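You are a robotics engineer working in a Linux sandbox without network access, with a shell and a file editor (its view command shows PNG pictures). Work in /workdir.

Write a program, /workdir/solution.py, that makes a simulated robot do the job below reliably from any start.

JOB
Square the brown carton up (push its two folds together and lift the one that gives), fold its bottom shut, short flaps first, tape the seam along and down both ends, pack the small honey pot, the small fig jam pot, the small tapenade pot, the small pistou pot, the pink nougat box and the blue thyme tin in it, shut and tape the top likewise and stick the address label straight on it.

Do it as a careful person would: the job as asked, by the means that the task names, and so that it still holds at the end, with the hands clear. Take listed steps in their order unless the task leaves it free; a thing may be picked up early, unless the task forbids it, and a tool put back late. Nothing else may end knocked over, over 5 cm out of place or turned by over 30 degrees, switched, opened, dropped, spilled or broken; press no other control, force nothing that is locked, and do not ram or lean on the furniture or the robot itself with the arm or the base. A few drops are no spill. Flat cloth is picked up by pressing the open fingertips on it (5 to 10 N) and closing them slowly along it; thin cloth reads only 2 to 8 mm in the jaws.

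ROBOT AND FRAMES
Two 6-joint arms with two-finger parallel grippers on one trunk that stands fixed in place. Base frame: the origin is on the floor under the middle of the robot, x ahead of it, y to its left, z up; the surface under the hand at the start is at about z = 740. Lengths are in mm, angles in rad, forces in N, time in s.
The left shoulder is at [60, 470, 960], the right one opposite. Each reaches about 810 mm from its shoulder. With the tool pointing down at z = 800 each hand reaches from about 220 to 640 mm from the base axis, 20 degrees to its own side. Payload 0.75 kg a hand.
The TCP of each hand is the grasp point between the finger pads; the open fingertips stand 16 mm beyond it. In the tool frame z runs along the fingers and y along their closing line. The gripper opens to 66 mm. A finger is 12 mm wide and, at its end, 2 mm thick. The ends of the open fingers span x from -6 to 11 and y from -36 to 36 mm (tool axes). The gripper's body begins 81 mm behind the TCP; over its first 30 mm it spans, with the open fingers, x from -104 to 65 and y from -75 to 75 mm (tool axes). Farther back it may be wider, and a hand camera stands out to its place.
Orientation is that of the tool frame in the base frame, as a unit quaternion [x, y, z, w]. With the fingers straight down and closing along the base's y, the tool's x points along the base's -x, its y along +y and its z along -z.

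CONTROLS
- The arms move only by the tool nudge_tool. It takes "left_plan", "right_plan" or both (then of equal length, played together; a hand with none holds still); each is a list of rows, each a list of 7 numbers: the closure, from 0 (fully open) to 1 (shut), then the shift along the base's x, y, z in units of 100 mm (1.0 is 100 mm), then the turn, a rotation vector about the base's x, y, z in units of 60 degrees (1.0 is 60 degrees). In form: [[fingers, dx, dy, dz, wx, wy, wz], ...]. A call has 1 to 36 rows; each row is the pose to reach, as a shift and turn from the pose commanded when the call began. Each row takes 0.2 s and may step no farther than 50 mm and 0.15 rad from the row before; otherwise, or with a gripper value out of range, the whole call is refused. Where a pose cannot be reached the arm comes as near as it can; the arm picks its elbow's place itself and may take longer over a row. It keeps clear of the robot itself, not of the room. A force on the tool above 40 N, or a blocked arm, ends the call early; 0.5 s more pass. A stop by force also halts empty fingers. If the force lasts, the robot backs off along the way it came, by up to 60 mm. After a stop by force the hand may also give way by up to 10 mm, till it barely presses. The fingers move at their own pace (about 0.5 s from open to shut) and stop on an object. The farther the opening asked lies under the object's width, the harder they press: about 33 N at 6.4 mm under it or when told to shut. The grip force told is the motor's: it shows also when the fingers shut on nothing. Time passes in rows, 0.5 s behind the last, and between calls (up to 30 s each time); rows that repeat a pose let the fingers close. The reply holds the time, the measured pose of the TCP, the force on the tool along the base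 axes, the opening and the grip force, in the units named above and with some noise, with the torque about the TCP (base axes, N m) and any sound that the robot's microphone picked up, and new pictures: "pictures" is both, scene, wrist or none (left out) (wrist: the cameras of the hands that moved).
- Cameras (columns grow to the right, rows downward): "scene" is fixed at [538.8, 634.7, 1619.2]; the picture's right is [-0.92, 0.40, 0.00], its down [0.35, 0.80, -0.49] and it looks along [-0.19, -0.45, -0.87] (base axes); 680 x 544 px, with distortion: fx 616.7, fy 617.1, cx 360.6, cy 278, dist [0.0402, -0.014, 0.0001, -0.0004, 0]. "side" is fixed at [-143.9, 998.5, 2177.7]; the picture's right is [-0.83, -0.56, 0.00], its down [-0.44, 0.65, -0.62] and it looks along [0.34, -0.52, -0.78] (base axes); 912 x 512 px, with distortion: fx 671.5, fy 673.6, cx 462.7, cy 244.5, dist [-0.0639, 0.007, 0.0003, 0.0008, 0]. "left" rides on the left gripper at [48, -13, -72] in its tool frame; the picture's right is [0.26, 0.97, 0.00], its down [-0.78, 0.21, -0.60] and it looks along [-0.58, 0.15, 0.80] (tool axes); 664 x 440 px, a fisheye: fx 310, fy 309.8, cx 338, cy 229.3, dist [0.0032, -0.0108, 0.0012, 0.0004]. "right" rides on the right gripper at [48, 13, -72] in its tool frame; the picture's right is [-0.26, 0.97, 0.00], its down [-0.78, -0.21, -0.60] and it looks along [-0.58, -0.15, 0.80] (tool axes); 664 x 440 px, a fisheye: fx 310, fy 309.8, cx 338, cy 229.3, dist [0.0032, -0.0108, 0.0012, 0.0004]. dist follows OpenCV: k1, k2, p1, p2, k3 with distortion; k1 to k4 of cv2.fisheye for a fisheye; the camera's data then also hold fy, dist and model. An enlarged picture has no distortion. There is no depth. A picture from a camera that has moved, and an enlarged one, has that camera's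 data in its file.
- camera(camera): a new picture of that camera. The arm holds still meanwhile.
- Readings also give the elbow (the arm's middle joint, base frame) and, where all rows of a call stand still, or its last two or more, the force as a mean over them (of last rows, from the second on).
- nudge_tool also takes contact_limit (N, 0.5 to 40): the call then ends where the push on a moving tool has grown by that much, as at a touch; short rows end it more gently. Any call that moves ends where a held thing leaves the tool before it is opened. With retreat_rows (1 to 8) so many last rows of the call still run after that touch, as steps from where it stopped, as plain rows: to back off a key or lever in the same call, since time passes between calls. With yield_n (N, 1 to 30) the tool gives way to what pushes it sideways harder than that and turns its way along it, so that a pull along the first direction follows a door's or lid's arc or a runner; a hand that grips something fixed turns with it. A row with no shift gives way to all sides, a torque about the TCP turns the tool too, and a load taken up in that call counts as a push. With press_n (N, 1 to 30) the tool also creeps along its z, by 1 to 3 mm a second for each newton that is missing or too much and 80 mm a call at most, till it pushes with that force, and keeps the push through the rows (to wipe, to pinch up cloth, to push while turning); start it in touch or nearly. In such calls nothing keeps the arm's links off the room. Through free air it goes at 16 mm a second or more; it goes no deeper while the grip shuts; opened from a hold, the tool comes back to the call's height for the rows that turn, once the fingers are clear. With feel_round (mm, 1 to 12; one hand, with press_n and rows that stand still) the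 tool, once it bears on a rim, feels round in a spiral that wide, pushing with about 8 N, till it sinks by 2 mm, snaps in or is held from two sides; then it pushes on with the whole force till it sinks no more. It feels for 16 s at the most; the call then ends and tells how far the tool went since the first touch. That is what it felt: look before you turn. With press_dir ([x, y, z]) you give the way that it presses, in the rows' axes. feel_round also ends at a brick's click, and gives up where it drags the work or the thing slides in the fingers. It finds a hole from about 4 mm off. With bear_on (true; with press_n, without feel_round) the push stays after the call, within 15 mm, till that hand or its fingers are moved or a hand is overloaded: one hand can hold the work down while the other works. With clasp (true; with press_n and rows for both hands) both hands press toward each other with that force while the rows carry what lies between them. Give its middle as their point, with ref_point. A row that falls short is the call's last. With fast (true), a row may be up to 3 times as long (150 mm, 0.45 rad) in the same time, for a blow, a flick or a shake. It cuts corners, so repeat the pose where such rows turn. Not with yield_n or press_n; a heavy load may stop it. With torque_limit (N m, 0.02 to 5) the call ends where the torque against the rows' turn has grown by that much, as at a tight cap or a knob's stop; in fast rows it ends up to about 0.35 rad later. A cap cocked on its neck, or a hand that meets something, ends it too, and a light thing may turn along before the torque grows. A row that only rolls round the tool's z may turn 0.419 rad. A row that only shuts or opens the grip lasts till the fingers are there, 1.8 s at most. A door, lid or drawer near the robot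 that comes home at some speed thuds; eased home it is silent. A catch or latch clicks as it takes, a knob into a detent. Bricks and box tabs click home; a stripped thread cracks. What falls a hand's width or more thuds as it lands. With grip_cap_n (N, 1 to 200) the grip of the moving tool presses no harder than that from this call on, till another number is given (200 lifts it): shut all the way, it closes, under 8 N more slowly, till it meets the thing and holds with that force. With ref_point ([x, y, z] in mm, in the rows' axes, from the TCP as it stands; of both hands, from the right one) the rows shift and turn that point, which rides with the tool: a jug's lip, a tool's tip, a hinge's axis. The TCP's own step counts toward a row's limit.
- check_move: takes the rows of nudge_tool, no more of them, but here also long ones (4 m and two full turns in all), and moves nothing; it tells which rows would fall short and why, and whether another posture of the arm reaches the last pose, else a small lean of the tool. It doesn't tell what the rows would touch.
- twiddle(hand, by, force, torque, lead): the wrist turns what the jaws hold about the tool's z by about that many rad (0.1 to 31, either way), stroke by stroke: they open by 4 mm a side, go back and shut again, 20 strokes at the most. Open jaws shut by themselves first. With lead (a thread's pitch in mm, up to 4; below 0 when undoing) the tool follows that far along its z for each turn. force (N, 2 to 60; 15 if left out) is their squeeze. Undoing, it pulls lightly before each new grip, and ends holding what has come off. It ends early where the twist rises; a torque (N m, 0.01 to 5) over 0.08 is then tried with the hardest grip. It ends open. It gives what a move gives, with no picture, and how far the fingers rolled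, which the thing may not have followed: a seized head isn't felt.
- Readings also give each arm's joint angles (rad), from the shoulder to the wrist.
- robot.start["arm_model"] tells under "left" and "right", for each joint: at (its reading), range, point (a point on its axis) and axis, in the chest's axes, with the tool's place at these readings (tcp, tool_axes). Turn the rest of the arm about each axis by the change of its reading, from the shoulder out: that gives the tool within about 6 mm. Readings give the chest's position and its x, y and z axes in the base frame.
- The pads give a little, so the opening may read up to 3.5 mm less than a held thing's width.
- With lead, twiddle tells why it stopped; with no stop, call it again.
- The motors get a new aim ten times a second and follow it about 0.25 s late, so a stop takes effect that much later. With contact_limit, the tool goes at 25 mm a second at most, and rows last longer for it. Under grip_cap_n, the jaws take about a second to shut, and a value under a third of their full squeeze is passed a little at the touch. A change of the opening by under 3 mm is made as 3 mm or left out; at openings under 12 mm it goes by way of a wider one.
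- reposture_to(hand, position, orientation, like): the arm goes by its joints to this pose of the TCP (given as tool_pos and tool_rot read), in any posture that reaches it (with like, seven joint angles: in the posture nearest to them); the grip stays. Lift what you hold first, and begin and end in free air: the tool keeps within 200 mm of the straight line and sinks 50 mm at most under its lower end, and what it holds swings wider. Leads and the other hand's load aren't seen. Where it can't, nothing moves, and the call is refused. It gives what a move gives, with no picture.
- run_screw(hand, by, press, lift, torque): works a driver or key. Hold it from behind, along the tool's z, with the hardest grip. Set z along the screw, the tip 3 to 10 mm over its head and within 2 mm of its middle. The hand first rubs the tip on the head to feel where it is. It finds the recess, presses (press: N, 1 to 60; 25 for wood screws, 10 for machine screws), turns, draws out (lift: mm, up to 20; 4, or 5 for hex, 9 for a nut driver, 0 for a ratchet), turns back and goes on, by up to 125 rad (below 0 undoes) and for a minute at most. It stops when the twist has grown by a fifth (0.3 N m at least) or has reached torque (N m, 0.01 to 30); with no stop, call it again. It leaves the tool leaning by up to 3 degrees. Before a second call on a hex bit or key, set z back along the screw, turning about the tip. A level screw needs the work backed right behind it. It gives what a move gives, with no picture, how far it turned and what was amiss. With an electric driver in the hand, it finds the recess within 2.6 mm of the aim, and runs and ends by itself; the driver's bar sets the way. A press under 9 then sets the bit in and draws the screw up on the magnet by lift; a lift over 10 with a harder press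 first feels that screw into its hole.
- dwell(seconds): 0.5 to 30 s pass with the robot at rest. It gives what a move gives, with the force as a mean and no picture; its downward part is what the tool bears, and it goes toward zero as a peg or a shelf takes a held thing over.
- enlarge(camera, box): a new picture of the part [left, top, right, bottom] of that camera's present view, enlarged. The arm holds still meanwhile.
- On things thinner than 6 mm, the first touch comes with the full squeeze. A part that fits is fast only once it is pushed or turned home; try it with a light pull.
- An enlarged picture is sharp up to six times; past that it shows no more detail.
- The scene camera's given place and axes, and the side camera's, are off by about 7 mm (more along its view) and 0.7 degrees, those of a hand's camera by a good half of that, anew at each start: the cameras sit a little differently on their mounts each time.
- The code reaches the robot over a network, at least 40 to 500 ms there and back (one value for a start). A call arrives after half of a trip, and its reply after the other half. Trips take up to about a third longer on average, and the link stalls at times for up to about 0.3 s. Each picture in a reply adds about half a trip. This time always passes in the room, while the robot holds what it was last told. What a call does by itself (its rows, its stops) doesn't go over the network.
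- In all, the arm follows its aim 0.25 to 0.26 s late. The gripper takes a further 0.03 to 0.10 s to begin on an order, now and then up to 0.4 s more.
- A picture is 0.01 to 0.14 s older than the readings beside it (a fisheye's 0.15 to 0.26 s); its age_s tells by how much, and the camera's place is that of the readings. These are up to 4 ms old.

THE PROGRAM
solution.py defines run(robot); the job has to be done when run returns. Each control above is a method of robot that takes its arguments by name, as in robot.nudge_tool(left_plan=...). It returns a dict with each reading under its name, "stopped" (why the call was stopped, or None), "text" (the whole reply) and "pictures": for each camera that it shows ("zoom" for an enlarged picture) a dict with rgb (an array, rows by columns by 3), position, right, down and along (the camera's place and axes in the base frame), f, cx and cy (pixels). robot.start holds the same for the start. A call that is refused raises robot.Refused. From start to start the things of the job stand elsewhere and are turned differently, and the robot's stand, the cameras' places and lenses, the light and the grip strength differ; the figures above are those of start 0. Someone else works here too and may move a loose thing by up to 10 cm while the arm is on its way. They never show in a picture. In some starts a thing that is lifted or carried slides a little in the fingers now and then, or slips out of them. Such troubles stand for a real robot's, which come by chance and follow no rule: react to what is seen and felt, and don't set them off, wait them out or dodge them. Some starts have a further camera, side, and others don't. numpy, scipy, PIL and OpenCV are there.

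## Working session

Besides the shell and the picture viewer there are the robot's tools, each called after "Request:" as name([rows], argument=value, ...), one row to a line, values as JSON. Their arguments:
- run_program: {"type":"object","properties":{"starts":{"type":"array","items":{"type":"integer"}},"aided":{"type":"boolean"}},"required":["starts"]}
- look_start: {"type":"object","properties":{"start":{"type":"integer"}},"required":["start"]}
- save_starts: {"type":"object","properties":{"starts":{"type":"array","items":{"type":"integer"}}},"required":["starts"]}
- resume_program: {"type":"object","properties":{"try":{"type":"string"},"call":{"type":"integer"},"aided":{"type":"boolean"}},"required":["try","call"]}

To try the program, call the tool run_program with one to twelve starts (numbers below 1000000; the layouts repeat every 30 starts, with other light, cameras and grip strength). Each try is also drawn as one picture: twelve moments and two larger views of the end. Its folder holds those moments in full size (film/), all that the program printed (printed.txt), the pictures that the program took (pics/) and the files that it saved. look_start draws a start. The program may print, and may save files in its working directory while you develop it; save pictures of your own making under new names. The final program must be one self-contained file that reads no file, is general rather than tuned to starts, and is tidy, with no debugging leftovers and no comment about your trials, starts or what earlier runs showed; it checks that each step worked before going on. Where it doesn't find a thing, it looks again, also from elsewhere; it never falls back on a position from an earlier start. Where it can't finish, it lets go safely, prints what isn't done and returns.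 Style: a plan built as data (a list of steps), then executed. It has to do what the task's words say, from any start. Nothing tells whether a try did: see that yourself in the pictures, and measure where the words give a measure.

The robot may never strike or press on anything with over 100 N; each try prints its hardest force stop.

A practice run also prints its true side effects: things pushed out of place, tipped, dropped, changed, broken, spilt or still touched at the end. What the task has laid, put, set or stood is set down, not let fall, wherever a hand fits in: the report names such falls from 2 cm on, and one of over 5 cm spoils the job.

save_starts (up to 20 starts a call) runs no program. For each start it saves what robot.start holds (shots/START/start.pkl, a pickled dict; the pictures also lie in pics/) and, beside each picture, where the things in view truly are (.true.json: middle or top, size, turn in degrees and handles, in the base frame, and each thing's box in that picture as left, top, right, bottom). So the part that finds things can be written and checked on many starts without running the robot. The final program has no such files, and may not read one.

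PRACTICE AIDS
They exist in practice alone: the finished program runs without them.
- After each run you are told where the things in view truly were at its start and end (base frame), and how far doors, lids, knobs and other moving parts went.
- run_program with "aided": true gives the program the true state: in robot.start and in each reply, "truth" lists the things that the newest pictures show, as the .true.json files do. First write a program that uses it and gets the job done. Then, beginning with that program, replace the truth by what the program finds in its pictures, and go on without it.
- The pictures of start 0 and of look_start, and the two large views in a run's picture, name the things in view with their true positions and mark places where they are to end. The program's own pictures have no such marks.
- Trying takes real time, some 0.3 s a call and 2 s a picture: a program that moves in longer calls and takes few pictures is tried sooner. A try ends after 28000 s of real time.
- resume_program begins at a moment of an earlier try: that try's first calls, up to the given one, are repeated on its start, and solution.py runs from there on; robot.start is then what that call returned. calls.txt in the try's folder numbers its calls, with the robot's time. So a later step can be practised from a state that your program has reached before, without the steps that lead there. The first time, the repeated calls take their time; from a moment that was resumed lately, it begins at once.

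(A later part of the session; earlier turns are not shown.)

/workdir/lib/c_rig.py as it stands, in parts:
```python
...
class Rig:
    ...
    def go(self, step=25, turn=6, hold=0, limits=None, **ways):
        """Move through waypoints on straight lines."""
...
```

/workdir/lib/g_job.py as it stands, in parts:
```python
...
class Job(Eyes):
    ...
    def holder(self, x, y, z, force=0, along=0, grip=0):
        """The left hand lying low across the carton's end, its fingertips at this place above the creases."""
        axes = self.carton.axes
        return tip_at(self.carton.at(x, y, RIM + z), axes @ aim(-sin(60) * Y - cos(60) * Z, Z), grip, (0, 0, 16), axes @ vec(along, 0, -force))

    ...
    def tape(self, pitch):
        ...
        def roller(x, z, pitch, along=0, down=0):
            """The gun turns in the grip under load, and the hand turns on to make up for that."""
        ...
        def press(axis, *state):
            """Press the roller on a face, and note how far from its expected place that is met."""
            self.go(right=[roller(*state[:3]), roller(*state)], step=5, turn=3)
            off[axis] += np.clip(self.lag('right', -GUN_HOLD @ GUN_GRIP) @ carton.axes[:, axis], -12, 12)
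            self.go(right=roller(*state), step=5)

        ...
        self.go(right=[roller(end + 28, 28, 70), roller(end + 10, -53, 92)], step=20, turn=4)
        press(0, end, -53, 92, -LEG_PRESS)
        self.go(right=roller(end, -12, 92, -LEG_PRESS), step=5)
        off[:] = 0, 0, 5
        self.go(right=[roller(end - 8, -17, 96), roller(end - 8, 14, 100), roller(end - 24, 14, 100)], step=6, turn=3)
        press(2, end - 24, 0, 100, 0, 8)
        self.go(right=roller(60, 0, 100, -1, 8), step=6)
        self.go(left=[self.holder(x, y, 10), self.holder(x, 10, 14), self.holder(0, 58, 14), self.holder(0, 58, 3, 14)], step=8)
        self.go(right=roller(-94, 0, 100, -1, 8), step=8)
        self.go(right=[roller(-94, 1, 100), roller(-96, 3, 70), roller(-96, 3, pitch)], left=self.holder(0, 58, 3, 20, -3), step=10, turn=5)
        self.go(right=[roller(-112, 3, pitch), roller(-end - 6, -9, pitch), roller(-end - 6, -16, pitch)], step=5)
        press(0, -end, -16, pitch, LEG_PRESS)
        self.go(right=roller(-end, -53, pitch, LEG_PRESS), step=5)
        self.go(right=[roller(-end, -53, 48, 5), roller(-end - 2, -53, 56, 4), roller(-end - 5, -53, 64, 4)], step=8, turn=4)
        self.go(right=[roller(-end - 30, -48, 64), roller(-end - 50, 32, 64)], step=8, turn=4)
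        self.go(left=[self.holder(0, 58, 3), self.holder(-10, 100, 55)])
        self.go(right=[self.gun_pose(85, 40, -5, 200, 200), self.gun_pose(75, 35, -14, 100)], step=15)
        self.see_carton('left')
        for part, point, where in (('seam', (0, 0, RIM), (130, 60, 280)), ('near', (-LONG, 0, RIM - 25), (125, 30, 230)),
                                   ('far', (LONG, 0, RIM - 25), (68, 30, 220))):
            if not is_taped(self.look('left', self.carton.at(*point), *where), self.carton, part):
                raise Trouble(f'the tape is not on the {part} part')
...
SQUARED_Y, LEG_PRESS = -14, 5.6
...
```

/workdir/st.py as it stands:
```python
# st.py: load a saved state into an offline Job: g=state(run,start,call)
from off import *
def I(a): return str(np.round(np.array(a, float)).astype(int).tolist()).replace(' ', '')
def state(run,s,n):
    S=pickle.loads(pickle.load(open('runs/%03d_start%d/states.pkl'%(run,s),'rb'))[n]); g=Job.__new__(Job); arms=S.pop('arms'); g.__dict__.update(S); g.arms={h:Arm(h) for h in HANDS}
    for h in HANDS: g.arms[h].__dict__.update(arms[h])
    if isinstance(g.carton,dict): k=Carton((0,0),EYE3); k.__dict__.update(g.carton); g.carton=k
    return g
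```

```bash
cd /workdir && cat lib/c_rig.py lib/h_plan.py lib/z_dev.py
```

```text
# ---------------------------------------------------------------- moving both arms

class Rig:
    """Moves the arms by their true poses. A waypoint is (position, axes[, closure[, push]]); None keeps a part as it is."""

    def __init__(self, robot):
        self.robot, self.last = robot, {}
        self.arms = {h: Arm(h) for h in HANDS}
        self.things = {'table': [box((150, -1000, 600), (1100, 1000, TABLE))],
                       'stand': [box((-200, -620, 700), (165, 620, 833)), box((-290, -60, 833), (-180, 60, 1700))],
                       'shoulders': [box((-65, -65, -127), (65, 65, 30), arm.shoulder) for arm in self.arms.values()],
                       'card': [box((650, -400, TABLE), (900, 200, 1050))]}
        self.note(robot.start)
        self.forget_goals(HANDS)

    def note(self, reply):
        self.last.update(reply)
        for h, arm in self.arms.items():
            R = Rotation.from_quat(self.last[h + '_tool_rot']).as_matrix()
            arm.q = arm.read_joints(vec(*self.last[h + '_tool_pos']), R, np.delete(self.last[h + '_joint angles'], 2))
            arm.gap = self.last[h + '_finger_gap']

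    def call(self, name, **args):
        try:
            reply = getattr(self.robot, name)(**args)
        except self.robot.Refused as why:
            self.forget_goals(HANDS)
            raise Trouble(f'{name} was refused: {why}')
        self.note(reply)
        return reply

    def forget_goals(self, hands):
        for h in hands:
            arm = self.arms[h]
            arm.command, arm.goal, arm.push = arm.read_pose(arm.q), arm.pose(), NO_PUSH

    def obstacles(self, hand=None, but=()):
        boxes = [b for name, boxes in self.things.items() if name not in but for b in boxes]
        return boxes + (self.arms[OTHER[hand]].boxes() if hand else [])

    def ease(self, hand, poses, but=()):
        """How well a hand can follow these poses: 0 at best, less the nearer it gets to things or to its joints' ends."""
        arm = self.arms[hand]
        try:
            Q = arm.follow(poses, arm.posture_for(poses))
        except Trouble:
            return -99
        room = arm.room(Q, self.obstacles(but=('table', *but)), 66 * (1 - poses[0][2])).min()
        margins = vec(np.minimum(Q - LIMITS[:, 0], LIMITS[:, 1] - Q).min(), abs(Q[:, 4]).min(), Q[:, 2].min() - .45,
                      1.7 - abs(np.diff(Q, axis=0, prepend=Q[:1])).max(), room / 40)
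        return -(np.maximum(0, .4 - margins) ** 2).sum()

    def travel(self, hand, *poses, wrist=None):
        """Go round everything to the first pose, in a posture that suits the others too."""
        arm, grip = self.arms[hand], poses[0][2]
        if grip > arm.grip:
            self.go(**{hand: (None, None, grip)})
        arm.sense[:], arm.trim[:] = 0, 0
        goal = arm.posture_for(poses) if wrist is None else arm.joints(*poses[0][:2])[wrist]
        way = arm.route(goal, self.obstacles(hand))
        while way:
            p = arm.pose(np.linspace(arm.q, way[0], 15))[0]
            if norm(p - np.linspace(p[0], p[-1], 15)).max() > 130 or p[:, 2].min() < min(p[0, 2], p[-1, 2]) - 30:
                way.insert(0, (arm.q + way[0]) / 2)
                continue
            q = arm.lead(way.pop(0))
            arm.command = p, R = arm.read_pose(q)
            reply = self.call('reposture_to', hand=hand, position=p.tolist(),
                              orientation=Rotation.from_matrix(R).as_quat().tolist(), like=np.insert(q, 2, 0).tolist())
            if reply['stopped']:
                self.forget_goals([hand])
                raise Trouble(f'the {hand} arm was stopped: {reply["stopped"]}')
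        arm.goal, arm.push = poses[0][:2], NO_PUSH
        if grip < arm.grip:
            self.go(**{hand: (None, None, grip)})

    def rows(self, ways, step, turn, start='goal'):
        """Cut the hands' waypoints into rows that are played together."""
        now = {h: (*getattr(self.arms[h], start), self.arms[h].grip, self.arms[h].push) for h in ways}
        rows = {h: [] for h in ways}
        for k in range(max(map(len, ways.values()))):
            to, turns, n = {}, {}, 1
            for h, way in ways.items():
                w = (*way[min(k, len(way) - 1)], None, None)
                to[h] = tuple(old if new is None else new for old, new in zip(now[h], w))
                turns[h] = logm(to[h][1] @ now[h][1].T)
                n = max(n, norm(to[h][0] - now[h][0]) / step, np.degrees(norm(turns[h])) / turn, norm(to[h][3] - now[h][3]) / 3)
            for h in ways:
                (p, R, _, push), n = now[h], np.ceil(n)
                rows[h] += [(p + (to[h][0] - p) * t, expm(turns[h] * t) @ R, to[h][2], push + (to[h][3] - push) * t)
                            for t in np.arange(1, n + 1) / n]
            now = to
        return rows

    def go(self, step=25, turn=6, hold=0, limits=None, **ways):
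        """Move through waypoints on straight lines."""
        rows = self.rows({h: w if isinstance(w, list) else [w] for h, w in ways.items()}, step, turn)
        commands = {}
        for h in ways:
            arm, commands[h] = self.arms[h], []
            rows[h] += rows[h][-1:] * hold
            q = arm.joints(*arm.goal, arm.q)
            for p, R, grip, push in rows[h]:
                q, old = arm.joints(p, R, q), q
                arm.sense = np.clip(arm.sense + (q - old) / np.radians(.04), -1, 1)
                commands[h].append((*arm.read_pose(arm.lead(q, push)), grip))
        self.watch(rows)
        commands = self.rows(commands, 48, 8.3, 'command')
        for first in range(0, len(commands[h]), 36):
            plans = {}
            for h in ways:
                arm, part = self.arms[h], commands[h][first:first + 36]
                plans[h + '_plan'] = [[float(grip), *((p - arm.command[0]) / 100).tolist(),
                                       *(logm(R @ arm.command[1].T) / np.radians(60)).tolist()] for p, R, grip, _ in part]
                arm.command, arm.grip, arm.goal, arm.push = part[-1][:2], part[-1][2], rows[h][-1][:2], rows[h][-1][3]
            reply = self.call('nudge_tool', **plans, **(limits or {}))
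            if reply['stopped']:
                self.forget_goals(ways)
                raise Trouble(f'a move was stopped: {reply["stopped"]}')

    def watch(self, rows):
        pass

    def shift(self, hand, by, grip=None, **options):
        self.go(**{hand: (self.arms[hand].goal[0] + by, None, grip, NO_PUSH)}, **options)

    def lag(self, hand, point=(0, 0, 0)):
        """Where a point of the tool is, from where it was sent: a hand that meets something stays behind."""
        (p, R), (goal, axes) = self.arms[hand].pose(), self.arms[hand].goal
        return p - goal + (R - axes) @ point

    def settle(self, *hands):
        """Take out what the hands are off their goals in free air."""
        for h in hands:
            arm = self.arms[h]
            arm.trim += .8 * (arm.q - arm.joints(*arm.goal, arm.q))
        self.go(**{h: (None, None) for h in hands})


# ---------------------------------------------------------------- the plan

def both(*row):
    return {'left': row, 'right': row}


PLAN = [
    ('find the flat carton', 'calibrate', {}),
    ('find the goods, the tape gun and the label', 'survey', {}),
    ('slide the flat carton clear', 'slide_flat', {}),
    ('square the carton up', 'square', {}),
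    ('stand it on its top', 'tip', dict(place=vec(410, 30), axes=rot(Z, 90), contact=(0, -40, 0))),
    ('fold the short bottom flaps', 'fold_short', dict(most=128, tilts=both(45, 45, 38, 16), lean=both(0, 0, 0, 0), aside=both(0, 0, 0, 0))),
    ('turn the seam away from the robot', 'swing', dict(place=vec(402, -48))),
    ('fold the long bottom flaps', 'fold_long', dict(tilt=75, most=82, eye=1)),
    ('take the tape gun', 'take_gun', {}),
    ('tape the bottom', 'tape', dict(pitch=38)),
    ('put the tape gun back', 'put_gun', {}),
    ('turn to the top', 'other_end', {}),
    ('lay the carton on its end wall', 'tip', dict(place=vec(390, 0), axes=rot(Y, 90), contact=(-40, 0, -15))),
    ('stand it on its bottom', 'tip', dict(place=vec(392, 28), axes=EYE3, contact=(-45, 0, 30))),
    ('push it toward the goods', 'shove', dict(hand='right', place=vec(398, 75))),
    ('pack the honey pot', 'pack', dict(name='honey pot', spot=(65, -31), grips=[(342, 21, -8)])),
    ('pack the fig jam pot', 'pack', dict(name='fig jam pot', spot=(65, 31), grips=[(30, 24, 4)])),
    ('pack the tapenade pot', 'pack', dict(name='tapenade pot', spot=(7, -33), grips=[(150, -18, 12)])),
    ('pack the pistou pot', 'pack', dict(name='pistou pot', spot=(7, 33), grips=[(210, -18, -12)])),
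    ('pack the nougat box', 'pack', dict(name='nougat box', spot=(-62, -27), grips=[(180, 9, 12), (0, -30, -10)])),
    ('pack the thyme tin', 'pack', dict(name='thyme tin', spot=(-62, 27), grips=[(180, 9, -12), (0, -30, 10)])),
    ('fold the short top flaps', 'fold_short', dict(most=112, tilts={'left': (0, -3, 0, 6), 'right': (35, 37, 36, 32)},
                                                    lean={'left': (20, 10, 3, 3), 'right': (20, 15, 7, 7)},
                                                    aside={'left': (15, -8, -4, -4), 'right': (-20, -10, -7, -7)})),
    ('push the carton toward the tape gun', 'shove', dict(hand='left', place=vec(398, -28))),
    ('fold the long top flaps', 'fold_long', dict(tilt=60, most=61, eye=-1)),
    ('take the tape gun', 'take_gun', {}),
    ('tape the top', 'tape', dict(pitch=42)),
    ('put the tape gun back', 'put_gun', {}),
    ('stick the label on', 'stick_label', {}),
    ('take the hands away', 'park', dict(hands=HANDS)),
]

import pickle, time, traceback
np.set_printoptions(precision=1, suppress=True, linewidth=200)
V = vec
def I(a): return str(np.round(np.array(a, float)).astype(int).tolist()).replace(' ', '')
class Dev(Job):
    def __init__(s, robot):
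        s.n = 0; s.log = {}; s.metas = {}; s.top = False; s.gauge = np.zeros(3); s.step = 0; s.known = {}; s.tag = ''; s.trace = []
        Job.__init__(s, robot); s.note({})
        if STATE:
            arms = STATE.pop('arms'); s.__dict__.update(STATE)
            for h in HANDS: s.arms[h].__dict__.update(arms[h])
            s.note({})
    def note(s, r):
        Job.note(s, r); T = s.last.get('truth') or []
        s.now = {t['name']: t for t in (T['things'] if isinstance(T, dict) else T)}; s.known.update(s.now)
    def call(s, name, **k):
        r = Job.call(s, name, **k); s.n += 1
        extra = [l for l in r['text'].split('\n') if l and not l.startswith(('stops so far', 'stopped in', 'clock', 'left_', 'right_', 'chest', 'left joints', 'right joints'))]
        s.trace.append(dict(n=s.n, step=s.step, name=name, t=s.last['clock'], extra=extra, truth=s.now, lag={h: s.lag(h) for h in HANDS}, pose={h: a.pose() for h, a in s.arms.items()}, gap={h: a.gap for h, a in s.arms.items()}, force={h: s.last[h + '_ft_force'] for h in HANDS}, torque={h: s.last[h + '_ft_torque'] for h in HANDS}, rlag=s.lag('right', -GUN_HOLD @ GUN_GRIP), grasp={h: s.last[h + '_grasp_force'] for h in HANDS}))
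        if r['stopped']: print(f'   #{s.n} STOPPED', r['stopped'][:110])
        return r
    def save(s):
        s.log[s.n] = pickle.dumps({**{k: v for k, v in s.__dict__.items() if k not in ('robot', 'last', 'log', 'metas', 'trace', 'arms', 'carton', 'now')}, 'carton': s.carton and s.carton.__dict__, 'arms': {h: a.__dict__ for h, a in s.arms.items()}})
        if not DRY: pickle.dump(s.log, open('states.pkl', 'wb')); pickle.dump(s.metas, open('metas.pkl', 'wb')); pickle.dump(s.trace, open('trace.pkl', 'wb'))
    def view(s, hand):
        s.call('dwell', seconds=.5); pic = s.call('camera', camera=hand)['pictures'][hand]
        s.metas[s.n] = dict(h=hand, tag=s.tag, step=s.step, pic={k: v for k, v in pic.items() if k != 'rgb'}, truth=s.now, gauge=s.gauge, top=s.top, flat=s.flat, gun=s.gun, label=s.label, goods=dict(s.goods),
                            carton=s.carton and dict(s.carton.__dict__), **{k: {h: getattr(a, k) for h, a in s.arms.items()} for k in ('q', 'gap', 'errors', 'cargo', 'grip')})
        return None if DRY else View(s.arms[hand], s.arms[OTHER[hand]], pic)
    def watch(s, rows):
        if not DRY: return
        Qs = {h: s.arms[h].follow(rows[h], s.arms[h].q) for h in rows}
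        for h, Q in Qs.items():
            a = s.arms[h]; gap = 66 * (1 - rows[h][-1][2]) if not len(a.cargo) else 30; w = {}
            if ((Q < LIMITS[:, 0] + .03) | (Q > LIMITS[:, 1] - .03)).any() or abs(Q[:, 4]).min() < .25 or Q[:, 2].min() < .72 or abs(np.diff(Q, axis=0, prepend=a.q[None])).max() > .5: NEAR.append((s.step, h[0], 'LIMIT', int(np.degrees(min(np.minimum(Q - LIMITS[:, 0], LIMITS[:, 1] - Q).min(), abs(Q[:, 4]).min() - .25, Q[:, 2].min() - .72))), s.n, I(np.degrees(Q[[0, -1]]))))
            for name, bs in s.things.items():
                if name not in SKIP and name != PLAN[s.step][2].get('name') and (name, PLAN[s.step][1]) != ('gun', 'take_gun'):
                    d = a.room(Q, bs, gap).min()
                    if d < 8: NEAR.append((s.step, h[0], name, round(d), s.n, ''))
            o = OTHER[h]; d = min(a.room(Q[k:k + 1], s.arms[o].boxes(Qs[o][k] if o in Qs else None), gap).min() for k in range(0, len(Q), 2))
            if d < 12 and PLAN[s.step][1] != 'tape': NEAR.append((s.step, h[0], 'arm', round(d), s.n, ''))
    # ---- truth in the calibrated frame
    def point(s, p): return rot(Z, s.gauge[2]) @ V(*p) + V(*s.gauge[:2], 0)
    def place(s, name, turn=0, off=(0, 0, 0)):
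        t = s.known[name]; a = t['yaw'] + turn + s.gauge[2]; return V(*(s.point(t['centre']) + rot(Z, a) @ off)[:2], a)
    def true_carton(s, k):
        ends = ('top', 'bottom') if s.top else ('bottom', 'top'); W = dict(left='front', right='back', far='right' if s.top else 'left', near='left' if s.top else 'right'); T = s.now
        def make(x): return k.but(k.middle[:2] + x[:2], rot(Z, x[2]) @ k.axes, x[3])
        def res(x):
            c = make(x); r = [x / 1000]
            for n, w in W.items():
                t = T.get('brown carton' + (f' {w} wall' if w != 'front' else ''))
                if t: r.append(c.wall(n)[0] - s.point(t['centre']))
                for e, end in zip((1, -1), ends):
                    t = T.get(f'brown carton {w} {end} flap')
                    if t: r.append(c.flap(n, 0, e)[0] - s.point(t['pivot']))
            return np.concatenate(r)
        o = least_squares(res, np.zeros(4)); c = make(o.x)
        return c.but(**{n: T[f'brown carton {w} {ends[0]} flap']['now'] for n, w in W.items() if f'brown carton {w} {ends[0]} flap' in T}), o.x, abs(o.fun).max(), len(o.fun) // 3 - 1
    def calibrate(s):
        if DRY:
            s.things['unknown'] = []; s.flat = s.place('brown carton', 90); s.things['carton'] = flat_boxes(s.flat); return
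        s.tag = 'cal'; Job.calibrate(s); t = s.place('brown carton', 90); s.gauge[2] = s.flat[2] - t[2]; s.gauge[:2] = s.flat[:2] - s.point(V(*t[:2], 0))[:2]
    def look(s, hand, *a):
        s.tag = 'look'; return Job.look(s, hand, *a)
    def other_end(s): Job.other_end(s); s.top = True
    def true_good(s, n):
        name = [m for m in s.known if n in m][0]; t = s.known[name]; p = s.place(name, 90 * (t['size'][0] < t['size'][1])); p[2] *= GOODS[n] is not POT; return p
def noted(tag, *args):
    if not DRY: m = G.metas[G.n]; m['tag'] = tag; m.setdefault('asked', []).append((tag, *args))
def near(p, place, span): return p if (abs(p - place)[:2] <= np.broadcast_to(span, 3)[:2]).all() else None
def true_flat(view, place):
    noted('flat', place)
    return place if DRY else G.place('brown carton', 90)
def true_carton(view, carton):
    noted('carton')
    if DRY: return carton
    c, x, r, n = G.true_carton(carton); print('  carton off', I(x), I(list(c.flaps.values())), f'res {r:.0f}/{n}' if r > 4 or n < 3 else '')
    return None if r > 15 else c
def true_gun(view, place, span):
    noted('gun', place, span)
    if DRY and 'red tape gun' not in G.known: G.known['red tape gun'] = dict(centre=V(*G.known['address label']['centre']) + (-52 - 40 * (SN % 3 - 1), -141, 0), yaw=0)
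    return near(G.place('red tape gun', 0, (141.5, -50.5, 0)), place, span)
def true_label(view, place, span, level=LABEL_TOP):
    noted('label', place, span, level); p = G.place('address label', 90)
    if level != LABEL_TOP:
        if DRY: return place
        t = G.known['address label']; print('  label off', I(p - place), 'z', t['centre'][2] - level, 'tilt', t['tilt'])
    return near(p, place, span)
def true_good(view, name, place, span, foot):
    noted('good', name, place, span, foot)
    if DRY and foot != BOARD: return V(*place[:2], 0)
    p = G.true_good(name); t = G.known[[m for m in G.known if name in m][0]]
    if foot != BOARD: print('  in', I(G.point(t['centre']) - place), t['yaw'], t['tilt'])
    return near(p, place, span)
def true_taped(view, carton, part): noted('tape', part); return True
def true_held(view): noted('held'); return True
place_flat, place_carton, place_gun, place_label, place_good, is_taped, holds_label = true_flat, true_carton, true_gun, true_label, true_good, true_taped, true_held
NEAR = []; SKIP = ('carton', 'table')
def run(robot):
    global G
    G = g = Dev(robot)
    if isinstance(g.carton, dict): k = Carton((0, 0), EYE3); k.__dict__.update(g.carton); g.carton = k
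    if not hasattr(g, 'packed'): g.packed = {}
    try:
        for g.step in range(g.step, min(LAST + 1, len(PLAN))):
            title, method, args = PLAN[g.step]; g.save(); print(f'[{g.step}] #{g.n}', end=' ')
            for attempt in range(3):
                try: getattr(g, method)(**args); break
                except Trouble as e:
                    if attempt == 2 or method not in ('pack', 'take_gun') or any(len(a.cargo) for a in g.arms.values()) or 'stopped' in str(e): raise
                    print('  again:', e); g.shift('left' if method == 'pack' else 'right', 50 * Z)
        g.step += 1; print(f'[end] #{g.n} {g.last["clock"]:.0f}s')
    except Trouble as e:
        print('\nDRY TROUBLE' if DRY else 'TROUBLE', g.step, g.n, e, [f.name for f in traceback.extract_tb(e.__traceback__)][1:]); g.n += .5
    finally: g.save()
```

```bash
cd /workdir && cat lib/a_geo.py lib/d_things.py lib/e_sight.py
```

```text
import copy
from itertools import product

import cv2
import numpy as np
from scipy.optimize import least_squares
from scipy.sparse.csgraph import dijkstra
from scipy.spatial.transform import Rotation

# ---------------------------------------------------------------- geometry (mm, degrees)

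X, Y, Z = np.eye(3)
EYE3 = np.eye(3)
HANDS = ('left', 'right')
SIDE = {'left': 1, 'right': -1}
OTHER = {'left': 'right', 'right': 'left'}
TABLE = 740.0


class Trouble(Exception):
    """A step did not work."""


def vec(*a):
    return np.array(a, float)


def norm(v):
    return np.linalg.norm(v, axis=-1)


def unit(v):
    return np.asarray(v, float) / norm(v)[..., None]


def sin(deg):
    return np.sin(np.radians(deg))


def cos(deg):
    return np.cos(np.radians(deg))


def wrap(deg, period=360):
    return (deg + period / 2) % period - period / 2


def heading(v):
    return np.degrees(np.arctan2(v[1], v[0]))


def expm(w):
    return Rotation.from_rotvec(w).as_matrix()


def logm(R):
    return Rotation.from_matrix(R).as_rotvec()


def rot(axis, deg):
    return expm(unit(axis) * np.radians(deg))


def aim(z, x):
    """Tool axes with the fingers along z and the hand camera's side toward x."""
    z = unit(z)
    x = unit(x - z * np.dot(z, x))
    return np.column_stack([x, np.cross(z, x), z])


def tip_at(p, R, grip=None, tip=(3.5, 0, 16), force=(0, 0, 0)):
    """The waypoint that puts a point of the tool (the fingertips' middle) at p, where it pushes with a force."""
    return p - R @ tip, R, grip, np.r_[force, np.cross(R @ tip, force) / 1000]


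def box(lo, hi, origin=np.zeros(3), R=EYE3):
    """A box as (middle, axes, half sizes), from two corners in the frame (origin, R)."""
    lo, hi = vec(*lo), vec(*hi)
    return origin + R @ (lo + hi) / 2, R, abs(hi - lo) / 2


def box_distance(points, b):
    d = np.abs((points - b[0]) @ b[1]) - b[2]
    return norm(np.maximum(d, 0)) + np.minimum(d.max(-1), 0)


def box_skin(b, step=26):
    """Points all over a box's faces."""
    axes = [np.linspace(-1, 1, int(np.ceil(2 * h / step)) + 1) for h in b[2]]
    g = np.stack(np.meshgrid(*axes), -1).reshape(-1, 3)
    return b[0] + (g[abs(g).max(1) == 1] * b[2]) @ b[1].T


# ---------------------------------------------------------------- the things

LONG, WIDE, FLAP, CARD = 105.0, 95.0, 96.0, 3.5  # half the inner length and width, flap length, thickness of the card
RIM, SHORT_RIM = 45.5, 42.0  # creases of the long and the short flaps, from the walls' middle
FLAPS = ('far', 'near', 'left', 'right')
LYING = rot(Y, -90) @ rot(Z, 90)  # on its left wall, with its bottom toward the robot
DOWN = aim(-Z, -X)


class Carton:
    """The carton at rest on the table. Its x runs along the seam and its z to the end that is worked on, whose flaps
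    are bent in by the angles upper; those of the other end are open or shut. Skew is its angle out of square."""

    def __init__(self, place, axes, upper=(0, 0, 0, 0), lower=0, skew=0):
        self.axes, self.flaps, self.lower, self.skew = axes, dict(zip(FLAPS, upper)), lower, skew
        self.middle = np.zeros(3)
        self.middle = vec(*place[:2], TABLE - min(c[2] - abs(A[2]) @ half for c, A, half in self.boxes()))

    def but(self, place=None, axes=None, skew=None, **flaps):
        return Carton(self.middle if place is None else place, self.axes if axes is None else axes,
                      {**self.flaps, **flaps}.values(), self.lower, self.skew if skew is None else skew)

    def at(self, *p):
        return self.middle + self.axes @ vec(*p)

    def wall(self, name):
        """A wall's middle, its axes (level, upward, outward) and its half sizes."""
        lean, s = vec(sin(self.skew), cos(self.skew), 0), 1 if name in ('far', 'left') else -1
        middle, out, half = (LONG * X, vec(lean[1], -lean[0], 0), (WIDE, SHORT_RIM)) if name in FLAPS[:2] else (WIDE * lean, Y, (LONG, RIM))
        axes = np.array([vec(-out[1], out[0], 0) * s, Z, out * s]).T
        return self.at(*s * (middle + out * CARD / 2)), self.axes @ axes, vec(*half, CARD / 2)

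    def flap(self, name, angle=None, end=1):
        """The middle of a flap's crease and its axes: along the crease, along the flap, outward."""
        middle, axes, half = self.wall(name)
        axes = axes * [end, end, 1]
        return middle + axes[:, 1] * half[1], axes @ hinge(0, -np.radians(self.flaps[name] if angle is None else angle))

    def boxes(self):
        parts = [self.wall(name) for name in FLAPS]
        for name, (_, _, half) in zip(FLAPS, parts[:4]):
            for crease, axes in (self.flap(name), self.flap(name, self.lower, -1)):
                parts.append((crease + axes[:, 1] * FLAP / 2, axes, vec(half[0] - 3, FLAP / 2, CARD / 2)))
        return parts


def frame(place, z=TABLE):
    """Origin and axes of a level thing at a place (x, y, heading)."""
    return vec(place[0], place[1], z), rot(Z, place[2])


def flat_boxes(place):
    """The flat carton; its place is that of the wall that lies on the table between y = -105 and 105."""
    return [box((-142, -295, 0), (142, 105, 14), *frame(place))]


# The label's place is its middle, with its free end toward -x.
LABEL_TOP, LABEL_HALF = TABLE + 75, (55, 46)


def feeder_boxes(place):
    return [box((-31, -60, -75), (87, 60, 0), *frame(place, LABEL_TOP)), box((-55, -46, -2), (55, 46, 0), *frame(place, LABEL_TOP))]


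# The gun's frame: origin in the roller's middle, x from the handle to the roller, y to the blade's side, z up as it lies.
GUN_LEVEL, GUN_HOLD = TABLE + 29, vec(-198, 33.5, -5)
GUN_GRIP = aim(-cos(20) * Z - sin(20) * X, -X)
GUN_BOXES = [box((-162, 3, -25), (-52, 113, 29)), box((-295, 21, -16), (-167, 46, 16)), box((-178, 10, -29), (-60, 66, -26)),
             box((-60, -8, -29), (12, 27, 25))]
RING = np.array([[cos(a), sin(a), 0] for a in range(0, 360, 10)])
GUN_RIM = np.vstack([RING * 55 + vec(-107, 58, z) for z in (-25, 25)] + [RING * 12 + z * Z for z in (-27, 25)]
                    + [[(-178, 74, -29), (-178, 18, -29), (-10, -4, -29), (-12, 25.5, 25), (-12, 25.5, -27)]]
                    + [[(-295, y, z) for y in (21, 46) for z in (-16, 16)]])


def gun_boxes(place):
    origin, axes = frame(place, GUN_LEVEL)
    return [(origin + axes @ middle, axes, half) for middle, _, half in GUN_BOXES]


POT = vec(49, 49, 42)
GOODS = {'honey pot': POT, 'fig jam pot': POT, 'tapenade pot': POT, 'pistou pot': POT,
         'nougat box': vec(70, 40, 28), 'thyme tin': vec(62, 45, 34)}
BOARD = TABLE + 8


def good_box(name, place, foot=BOARD):
    half = GOODS[name] * (.45 if GOODS[name] is POT else .5)
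    return box((-half[0], -half[1], 0), (half[0], half[1], GOODS[name][2]), *frame(place, foot))


# ---------------------------------------------------------------- pictures from the hands' cameras

def cast(origin, rays, boxes):
    """How far each ray goes until it meets one of the boxes."""
    best = np.full(len(rays), np.inf)
    for middle, axes, half in boxes:
        o, d = (origin - middle) @ axes, rays @ axes + 1e-9
        a, b = (-half - o) / d, (half - o) / d
        enter, leave = np.minimum(a, b).max(1), np.maximum(a, b).min(1)
        best = np.where((enter < leave) & (enter > 0), np.minimum(enter, best), best)
    return best


def sample(image, uv):
    flat = uv.reshape(-1, 1, 2).astype(np.float32)
    parts = [cv2.remap(image, flat[k:k + 30000], None, cv2.INTER_LINEAR) for k in range(0, len(flat), 30000)]
    return np.concatenate(parts).reshape(uv.shape[:-1] + image.shape[2:])


class View:
    """A fisheye picture, the joint readings that go with it, and which of its pixels the robot does not hide."""

    def __init__(self, arm, other, picture):
        self.arm, self.q = arm, arm.q
        p, R = arm.read_pose(arm.q)
        self.mount = R.T @ (picture['position'] - p), R.T @ np.array([picture[k] for k in ('right', 'down', 'along')]).T
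        self.focus, self.centre, self.dist = vec(picture['f'], picture['fy']), vec(picture['cx'], picture['cy']), picture['dist']
        self.rgb = cv2.GaussianBlur(picture['rgb'].astype(np.float32), (0, 0), .7)
        self.camera = self.pose()
        rows, columns = self.rgb.shape[:2]
        uv = np.stack(np.meshgrid(np.arange(1.5, columns, 4), np.arange(1.5, rows, 4)), -1)
        p, R = arm.pose()
        fingers = [(p + R @ c, R, half + 1.5) for name, (c, _, half) in hand_boxes(arm.side, arm.gap).items() if 'finger' in name]
        rays = self.rays(uv.reshape(-1, 2))
        own, others = (np.isfinite(cast(self.camera[0], rays, boxes)).reshape(uv.shape[:2]) for boxes in (fingers, other.boxes()))
        own &= cv2.erode(self.rgb.max(-1), np.ones((7, 7)))[2::4, 2::4] < 100
        hidden = own | others | (norm(uv - self.centre) > 1.04 * self.focus[0])
        self.free = cv2.resize(np.float32(~hidden), (columns, rows), interpolation=cv2.INTER_NEAREST)

    def pose(self, errors=None):
        e = self.arm.errors if errors is None else errors
        p, R = self.arm.pose(self.q, e)
        return p + R @ (self.mount[0] + e[12:15]), R @ expm(np.radians(e[15:18])) @ self.mount[1]

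    def stretch(self, angle):
        return 1 + sum(k * np.minimum(angle, 1.3) ** (2 * n + 2) for n, k in enumerate(self.dist))

    def project(self, points, camera=None):
        origin, axes = camera or self.camera
        d = (points - origin) @ axes
        r = norm(d[..., :2]) + 1e-9
        angle = np.arctan2(r, d[..., 2])
        return self.centre + self.focus * d[..., :2] * (angle * self.stretch(angle) / r)[..., None]

    def rays(self, uv):
        xy = (uv - self.centre) / self.focus
        r = angle = norm(xy) + 1e-9
        for _ in range(5):
            angle = r / self.stretch(angle)
        return np.column_stack([xy * (np.sin(angle) / r)[:, None], np.cos(angle)]) @ self.camera[1].T

    def across(self, points, along, out):
        """Where edge points lie in the picture, and the unit steps across their edges there, toward out."""
        uv = self.project(points)
        step = unit(self.project(points + along) - uv)[:, ::-1] * [1, -1]
        return uv, step * np.sign(((self.project(points + out) - uv) * step).sum(1))[:, None]

    def trace(self, uv, step, like, reach):
        """For each expected edge point: how far along its step a thing of this likeness ends, or nan."""
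        s = np.arange(-reach - 4, reach + 5)
        line = uv[:, None] + step[:, None] * s[:, None]
        rgb, free = sample(self.rgb, line), sample(self.free, line) > .99
        alike = like(rgb)
        change = np.pad(norm(rgb[:, 2:] - rgb[:, :-2]), ((0, 0), (1, 1)))
        inside, outside = (alike[:, :-8] + alike[:, 1:-7]) / 2, (alike[:, 8:] + alike[:, 7:-1]) / 2
        strength = change[:, 4:-4] * inside * np.clip(1.05 + 2 / reach - outside, 0, 1) * free[:, :-8] * free[:, 8:]
        best, rows = (strength * (1 - .4 * (s[4:-4] / reach) ** 2)).argmax(1), np.arange(len(uv))
        near = best[:, None] + 4 + np.arange(-2, 3)
        weight = change[rows[:, None], near] ** 3 + 1e-6
        return np.where(strength[rows, best] > 12, (weight * s[near]).sum(1) / weight.sum(1), np.nan)


class Match:
    """Edges that were expected in a view, and where they were found."""

    def __init__(self, view, edges, like, reach):
        uv, step = view.across(*edges)
        off = view.trace(uv, step, like, reach)
        self.view, self.used, self.count = view, np.isfinite(off), (sample(view.free, uv) > .5).sum()
        self.step, self.found = step[self.used], (uv + step * off[:, None])[self.used]
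        self.share = (abs(off[self.used]) < 1.5).sum() / max(self.count, 30)

    def misfit(self, points, camera=None):
        return ((self.view.project(points[self.used], camera) - self.found) * self.step).sum(1)


def ramp(x, low, high):
    return np.clip((x - low) / (high - low), 0, 1)


def tints(rgb):
    """Red over green and green over blue as shares of the brightness, and the brightness."""
    r, g, b = np.moveaxis(rgb, -1, 0)
    return (r - g) / (r + g + b + 30), (g - b) / (r + g + b + 30), (r + g + b) / 3


def brown(rgb):
    warm, yellow, light = tints(rgb)
    return ramp(warm, -.02, 0) * ramp(warm + yellow, .04, .08) * ramp(light, 20, 35)


def dark(rgb):
    return ramp(rgb.max(-1), 150, 70)


def polygon(corners, step=10, closed=True):
    """Edge points of a level polygon that runs counterclockwise: places, directions along and outward."""
    corners, parts = np.array(corners, float), []
    for a, b in zip(corners, np.roll(corners, -1, 0)[:None if closed else -1]):
        if norm(b - a) > 12:
            t = np.linspace(4, norm(b - a) - 4, int(norm(b - a) / step) + 2)[:, None]
            parts.append(np.stack([a + t * unit(b - a), 0 * t + unit(b - a), 0 * t + np.cross(unit(b - a), Z)]))
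    return np.concatenate(parts, 1)


def moved(edges, place):
    """Edges of a thing at a place (x, y, heading)."""
    out = edges @ rot(Z, place[2]).T
    out[0, :, :2] += place[:2]
    return out


def refine(x, spread, measure, reaches, centre=None):
    """Robust Gauss-Newton. measure(x, reach) looks for edges and gives their misfit as a function of x."""
    x, centre = np.array(x, float), np.array(x if centre is None else centre, float)
    for reach in reaches:
        misfit = measure(x, reach)
        r = misfit(x)
        J = np.array([(misfit(x + d) - r) / .01 for d in np.diag(.01 * spread)]).T
        step = np.zeros(len(x))
        for scale in np.maximum(.7, reach / vec(2, 3, 4, 6, 6, 6)):
            W = J.T / (1 + ((r + J @ step) / scale) ** 2) / (4 + scale ** 2)
            step = -np.linalg.solve(W @ J + np.eye(len(x)), W @ r + (x - centre) / spread)
        x = x + step * spread
    return x


def search(views, edges, like, place, span, width):
    """The place (x, y, heading) within a span of the given one at which a thing's outline best parts its colour from the rest."""
    radius = norm(edges[0, :, :2]).max()
    edges, steps = edges[:, ::edges.shape[1] // 70 + 1], vec(1, 1, np.degrees(1 / radius)) * width * .7
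    grid = [np.linspace(-s, s, 2 * int(np.ceil(s / d)) + 1) + p for p, s, d in zip(place, span, steps)]
    shifts = np.stack(np.meshgrid(grid[0], grid[1], 0), -1).reshape(-1, 1, 3)
    scores = np.zeros((len(grid[2]), len(shifts)))
    for view in views:
        blur = width * view.focus[0] / norm(view.camera[0] - vec(*place[:2], edges[0, :, 2].mean())) / 2.5
        image = cv2.GaussianBlur((like(view.rgb) - .5) * view.free, (0, 0), blur)
        for k, turn in enumerate(grid[2]):
            points, _, out = edges @ rot(Z, turn).T
            for sign in (1, -1):
                scores[k] += sign * sample(image, view.project(points - sign * width * out + shifts)).mean(1) / len(views)
    k, n = np.unravel_index(scores.argmax(), scores.shape)
    return vec(*shifts[n, 0, :2], grid[2][k]), scores[k, n]
```

```bash
cd /workdir && cat lib/f_eyes.py vv.py mk3.sh t25.py
```

```text
# ---------------------------------------------------------------- finding things

def flat_edges():
    """The outline of the flat carton's upper layer, with the slots between its flaps."""
    half = [(42, 105.4), (42, 102.3), (138.5, 102.3), (138.5, -82.2), (48, -82.2), (48, -88.3), (142.3, -88.3),
            (142.3, -292.7), (45.5, -292.7), (45.5, -295.5)]
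    return polygon([(x, y, TABLE + np.interp(y, (-85, 105), (13.5, 7))) for x, y in [(-x, y) for x, y in half] + half[::-1]], 8)


def finger_edges():
    """The two edges that the hand's camera sees of each open finger, in the tool's frame."""
    t = np.linspace(.12, 1, 14)[:, None]
    lines = (vec(4.96, 29.98, 12), vec(-4.14, 32.35, -14), -X - Y), (vec(11.6, 31.16, 12), vec(17.14, 41.55, -14), X + Y)
    return np.concatenate([np.stack([a + (b - a) * t, unit(b - a) + 0 * t, out + 0 * t]) * [1, s, 1] for a, b, out in lines for s in (-1, 1)], 1)


FLAT_EDGES, FINGER_EDGES = flat_edges(), finger_edges()
ARM_SPREAD = vec(1, 1, 1, 2, 2, 4, 4, 4, 4, .4, .4, .4, .4, .4, .4, .2, .2, .2)


def fit_camera(view, camera, edges, like, spread):
    """Shift and turn a camera until the edges lie on those in its picture. Gives the change and the match."""
    view, found = copy.copy(view), []

    def nudged(x):
        return camera[0] + x[:3], expm(np.radians(x[3:])) @ camera[1]

    def measure(x, reach):
        view.camera = nudged(x)
        found.append(Match(view, edges, like, reach))
        return lambda x: found[-1].misfit(edges[0], nudged(x))

    x = refine(np.zeros(6), spread, measure, (25, 18, 12, 8, 5, 3, 3))
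    return x, found[-1]


def camera_mount(views):
    """How a hand's camera is off its given place, from where it sees the open fingers."""
    view = copy.copy(views[0])
    view.rgb, view.free = np.mean([v.rgb for v in views], 0), np.ones_like(view.free)
    return fit_camera(view, view.mount, FINGER_EDGES, dark, vec(2.6, 2.6, 2.6, .15, .15, .15))[0]


def find_flat(view, place, span):
    """The flat carton's rough place, and its outline in this picture."""
    place, _ = search([view], FLAT_EDGES, brown, place, span, 14)
    return place, fit_camera(view, view.camera, moved(FLAT_EDGES, place), brown, vec(20, 20, 20, 4, 4, 4))[1]


def calibration(matches, mounts, place):
    """The errors of both arms and the flat carton's place that explain all views of it, and each view's misfit."""
    def misfits(x):
        points, errors = moved(FLAT_EDGES, x[36:])[0], dict(zip(HANDS, (x[:18], x[18:36])))
        return [m.misfit(points, m.view.pose(errors[m.view.arm.name])) for m in matches]

    x = np.r_[np.zeros(12), mounts['left'], np.zeros(12), mounts['right'], place]
    x = refine(x, np.r_[ARM_SPREAD, ARM_SPREAD, 50, 50, 20], lambda *_: lambda x: np.concatenate(misfits(x)), (200, 60, 20, 6, 3, 3))
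    return dict(zip(HANDS, (x[:18], x[18:36]))), x[36:], np.array([np.median(abs(r)) for r in misfits(x)])


# Views of the flat carton that tell the joints' errors apart: azimuth, elevation, distance, roll, wrist posture.
CALIBRATION_VIEWS = [(140, 55, 260, 150, 0), (200, 35, 390, 90, 0), (110, 40, 340, 120, 0), (120, 45, 390, 15, 0),
                     (130, 35, 410, -105, 1), (90, 40, 390, 165, 1), (80, 35, 400, -75, 1)]


class Eyes(Rig):
    """Takes the hands' cameras to where they see things, and keeps what is known of these."""

    def __init__(self, robot):
        super().__init__(robot)
        self.flat = self.carton = self.gun = self.label = None
        self.goods, self.packed = {}, {}

    def viewpoint(self, hand, point, azimuth, elevation, distance, roll, pitch=24):
        """The pose from which a hand's camera looks at a point; the azimuth runs from ahead round the hand's own side."""
        s = SIDE[hand]
        away = vec(cos(elevation) * cos(azimuth), s * cos(elevation) * sin(azimuth), sin(elevation))
        R = aim(-away, Z) @ rot(Z, roll * s) @ rot(Y, pitch)
        return point + away * distance - R @ vec(48, 0, -72), R, 0

    def view(self, hand):
        self.call('dwell', seconds=.5)
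        return View(self.arms[hand], self.arms[OTHER[hand]], self.call('camera', camera=hand)['pictures'][hand])

    def look(self, hand, point, azimuth, elevation, distance):
        """A view of a point from about this direction, from a place that is easy to get to."""
        arm, options = self.arms[hand], []
        for a, e, roll in product((0, -20, 20, -45, 45), (0, -12, 12, -24), range(0, 360, 30)):
            pose = self.viewpoint(hand, point, azimuth + a, elevation + e, distance, roll, 18)
            try:
                postures = arm.joints(*pose[:2])
            except Trouble:
                continue
            options += [(abs(a) / 30 + abs(e) / 12 + abs(sin(roll)) / 2 + norm(q - arm.q) / 2, wrist, q, pose) for wrist, q in enumerate(postures)
                        if (q > LIMITS[:, 0] + .15).all() and (q < LIMITS[:, 1] - .15).all() and abs(q[4]) > .3 and .75 < q[2] < 2.6]
        boxes = self.obstacles(hand)
        for _, wrist, q, pose in sorted(options, key=lambda o: o[0]):
            if arm.room(q[None], boxes, 66).min() > 28:
                self.travel(hand, pose, wrist=wrist)
                return self.view(hand)
        raise Trouble(f'the {hand} hand has no place to look from')

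    def find(self, what, measure, hand, point, azimuth, elevation, distance):
        """Look from one direction after another till measure makes something of a view."""
        for turn, rise, farther in ((0, 0, 1), (-55, -10, 1.1), (50, -15, 1.1), (0, 15, 1.4), (-80, -25, 1.4)):
            try:
                found = measure(self.look(hand, point, azimuth + turn, min(elevation + rise, 88), distance * farther))
            except Trouble:
                continue
            if found is not None:
                return found
        raise Trouble(f'{what} is not to be seen')

    def calibrate(self):
        """Find the flat carton and use it as the target that shows how the arms' readings are off."""
        self.things['unknown'] = [box((150, -1000, TABLE), (1100, 1000, TABLE + 90))]
        place, span = vec(420, 95, 5), (110, 110, 30)
        place, _ = find_flat(self.view('right'), place, span)
        matches, mounts = [], {}
        for hand in HANDS[::-1]:
            views = []
            for *where, wrist in CALIBRATION_VIEWS:
                origin, axes = frame(place)
                try:
                    self.travel(hand, self.viewpoint(hand, origin - 95 * axes[:, 1], *where), wrist=wrist)
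                except Trouble:
                    continue
                views.append(self.view(hand))
                match = find_flat(views[-1], place, (110, 110, 30))[1]
                if match.share > .45:
                    matches.append(match)
            if sum(m.view.arm.name == hand for m in matches) < 4:
                raise Trouble(f'the {hand} camera did not see the flat carton')
            mounts[hand] = camera_mount(views)
            self.travel(hand, self.viewpoint(hand, vec(450, 380 * SIDE[hand], 770), 180, 75, 300, 180))
        errors, self.flat, misfits = calibration(matches, mounts, place)
        if np.sort(misfits)[-2] > 1.6:
            raise Trouble('the views of the flat carton disagree')
        for hand, arm in self.arms.items():
            arm.errors = errors[hand]
            arm.goal = arm.pose()
        self.things['carton'] = flat_boxes(self.flat)

    def survey(self):
        """Find the label on its feeder, the tape gun, and the goods on their board."""
        self.label = self.find('the label', lambda view: place_label(view, vec(500, -290, 0), (130, 110, 35)), 'right', vec(490, -320, 790), 180, 70, 380)
        self.things['feeder'] = feeder_boxes(self.label)
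        self.see_gun(self.label + vec(80, -190, 0), (110, 80, 35), 380)
        for name in GOODS:
            if name not in self.goods:
                self.see_good(name, np.mean([*self.goods.values()], 0) if self.goods else vec(430, 410, 0), 420)
        middle, size, turn = cv2.minAreaRect(np.float32([place[:2] for place in self.goods.values()]))
        half = vec(*size) / 2 + 45
        self.things['board'] = [box((*-half, 0), (*half, BOARD - TABLE), *frame((*middle, turn)))]
        del self.things['unknown']

    def expect(self, carton):
        self.carton, self.things['carton'] = carton, carton.boxes()
        return carton

    def see_flat(self):
        origin, axes = frame(self.flat)
        self.flat = self.find('the flat carton', lambda view: place_flat(view, self.flat), 'right', origin - 95 * axes[:, 1], 150, 58, 330)
        self.things['carton'] = flat_boxes(self.flat)
        return self.flat

    def see_carton(self, hand):
        return self.expect(self.find('the carton', lambda view: place_carton(view, self.carton), hand, self.carton.middle + 20 * Z, 125, 50, 420))

    def see_gun(self, place, span, distance):
        origin, axes = frame(place, GUN_LEVEL)
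        self.gun = self.find('the tape gun', lambda view: place_gun(view, place, span), 'right', origin + axes @ vec(-160, 40, 0), 150, 65, distance)
        self.things['gun'] = gun_boxes(self.gun)

    def see_good(self, name, place, distance):
        """Find one of the goods near a place, and note where the others are that are not packed yet."""
        def measure(view):
            seen = {other: place_good(view, other, place, 230, BOARD) for other in GOODS if other not in self.packed}
            for other, found in seen.items():
                if found is not None:
                    self.goods[other], self.things[other] = found, [good_box(other, found)]
            return seen[name]

        return self.find(f'the {name}', measure, 'left', vec(*place[:2], BOARD + 30), 170, 70, distance)
from off import *
from mont import mont
def load_views(run,s):
    L=pickle.load(open('runs/%03d_start%d/views.pkl'%(run,s),'rb')); A={h:Arm(h) for h in HANDS}; out=[]
    for d in L:
        for h in HANDS:
            A[h].q=d['q'][h]; A[h].gap=d['gap'][h]; A[h].grip=1-min(d['gap'][h],66)/66
            if 'errors' in d: A[h].errors=d['errors'][h].copy(); A[h].cargo=d['cargo'][h]
        pic={**d['pic'],'rgb':cv2.imdecode(d['pic']['rgb'],1)}; v=View(A[d['h']],A[OTHER[d['h']]],pic); v.raw=pic['rgb']; v.tag=d['tag']; v.truth=d['truth']; v.d=d; out.append(v)
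    return out,A
def bgr(v,mask=True):
    im=v.raw[...,::-1].copy()
    if mask: im[cv2.morphologyEx(v.free,cv2.MORPH_GRADIENT,np.ones((2,2)))>0]=(255,0,255)
    return im
def dots(im,uv,col=(0,0,255),r=1):
    for p in uv:
        if np.isfinite(p).all() and abs(p).max()<5000: cv2.circle(im,tuple(np.round(p*16).astype(int)),int(16*r),col,-1,cv2.LINE_AA,4)
    return im
def show(ims,cols,scale=1,labels=None): cv2.imwrite('/workdir/v/a.png',mont(ims,cols,scale,labels))
if os.path.exists('/workdir/v/a.png'): os.remove('/workdir/v/a.png')
def I(a): return str(np.round(np.array(a, float)).astype(int).tolist()).replace(' ', '')
def views(run,s,pick=lambda m:True):
    """Views of a run (metas.pkl); v.m holds the meta, v.carton the expected carton."""
    d='/workdir/runs/%03d_start%d/'%(run,s); M=pickle.load(open(d+'metas.pkl','rb')); F=[f for f in sorted(glob.glob(d+'pics/*.png')) if not os.path.basename(f).startswith('000')]; out=[]
    for (n,m),f in zip(M.items(),F[-len(M):] if len(F)>len(M) and 'resumed' in next(iter(M.values())) else F):
        if not pick(m): continue
        A={h:Arm(h) for h in HANDS}
        for h in HANDS:
            for k in('q','gap','errors','cargo','grip'): setattr(A[h],k,m[k][h])
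        pic={**m['pic'],'rgb':cv2.imread(f)[...,::-1]}; v=View(A[m['h']],A[OTHER[m['h']]],pic); v.raw=pic['rgb']; v.m=m; v.tag=m['tag']; v.n=n; v.name=f'{run}/{s}/{m["step"]}'; v.carton=None
        if m['carton']: v.carton=Carton((0,0),EYE3); v.carton.__dict__.update(m['carton'])
        out.append(v)
    return out
def tpoint(v,p): g=v.m['gauge']; return rot(Z,g[2])@V(*p)+V(*g[:2],0)
def tplace(v,name,turn=0,off=(0,0,0)):
    t=[t for n,t in v.m['truth'].items() if n.endswith(name)]
    if not t: return None
    t=t[0]; a=t['yaw']+turn+v.m['gauge'][2]; return V(*(tpoint(v,t['centre'])+rot(Z,a)@off)[:2],a)
#!/bin/bash
# mk3.sh LAST [run call start] : dev build into solution.py (extra overrides from exp/over.py)
cd /workdir; cat lib/[a-y]_*.py lib/z_dev.py > solution.py
python3 - "$1" "$2" "$3" "$4" >> solution.py <<'P'
import sys,pickle,glob
print('DRY=False; LAST=%s'%sys.argv[1])
if not sys.argv[2]: print('STATE=None')
else:
    d=glob.glob('runs/%03d_start%s'%(int(sys.argv[2]),sys.argv[4]))[0]
    print('STATE=pickle.loads(%r)'%pickle.load(open(d+'/states.pkl','rb'))[int(sys.argv[3])])
P
[ -f exp/over.py ] && cat exp/over.py >> solution.py
true
# t25.py RUN starts steps : roller trace in tape
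from st import *
run=int(sys.argv[1])
for s in map(int,sys.argv[2].split(',')):
  T=pickle.load(open(f'runs/{run:03d}_start{s}/trace.pkl','rb')); S=pickle.load(open(f'runs/{run:03d}_start{s}/states.pkl','rb'))
  for step in map(int,sys.argv[3].split(',')):
    n0=[n for n in S if pickle.loads(S[n])['step']==step]
    if not n0: continue
    g=state(run,s,n0[0]); c=g.carton; pt=lambda p: rot(Z,g.gauge[2])@V(*p)+V(*g.gauge[:2],0); print(s,step,I(c.middle),round(heading(c.axes[:,0]))); a=g.arms['right']; k0=None
    for t in [t for t in T if t['step']==step and t['name']=='nudge_tool'][1:int(sys.argv[4]) if len(sys.argv)>4 else 16]:
        k=t['truth'].get('red tape gun'); p,R=t['pose']['right']; G=R@GUN_GRIP.T; out=''; w=t['truth'].get('brown carton')
        if w: k0=pt(w['centre']) if k0 is None else k0; out+=' ctn'+I(pt(w['centre'])-k0)
        if k:
            h=pt(k['handles'][0]); d=unit(pt(k['centre'])-h); w=unit(G[:,2]-d*(G[:,2]@d)); u=rot(w,-10.36)@d; r=h+234.5*u-33.5*np.cross(w,u)
            out+=' true'+I((r-c.at(0,0,RIM+14))@c.axes)+' pitch %.0f'%np.degrees(np.arctan2(-u[2],u[0]))+' twist %.0f'%np.degrees(np.arctan2((G.T@u)[1],(G.T@u)[0]))+' slid %.0f'%((G.T@(h-p))[0]+36.5)
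        print(' ',t['n'],'rlag',I(t.get('rlag',t['lag']['right'])),'T %.2f'%(V(*t['torque']['right'])@G[:,2]) if 'torque' in t else '','gap %.1f'%t['gap']['right'],'q3 %.0f'%np.degrees(a.joints(p,R)[0][2]),I(t['force']['right']),out,*[e[7:] for e in t['extra'] if 'heard' in e])
```

```bash
cd /workdir && python3 - <<'P'
import re
p='lib/g_job.py'; s=open(p).read()
old=s[s.index("        self.go(right=roller(-94, 0, 100, -1, 8), step=8)"):s.index("        self.go(right=[roller(-end, -53, 48, 5)")]
new='''        self.go(right=roller(-96, 0, 100, -1, 8), step=8)
        self.go(right=[roller(-96, 1, 100), roller(-97, 3, 70), roller(-97, 3, pitch)], left=self.holder(0, 58, 3, 20, -3), step=10, turn=5)
        self.go(right=[roller(-112, 3, pitch), roller(-end - 6, -9, pitch), roller(-end - 6, -23, pitch)], step=5)
        press(0, -end, -23, pitch, LEG_PRESS, 1)
        self.go(right=roller(-end, -55, pitch, LEG_PRESS, 1), step=5)
'''
s=s.replace(old,new)
s=s.replace("self.go(right=[roller(-end, -53, 48, 5), roller(-end - 2, -53, 56, 4), roller(-end - 5, -53, 64, 4)], step=8, turn=4)","self.go(right=[roller(-end, -55, 48, 5), roller(-end - 2, -55, 56, 4), roller(-end - 5, -55, 64, 4)], step=8, turn=4)")
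open(p,'w').write(s)
P
./mk3.sh 10 67 189 7
```

```text
(no output)
```

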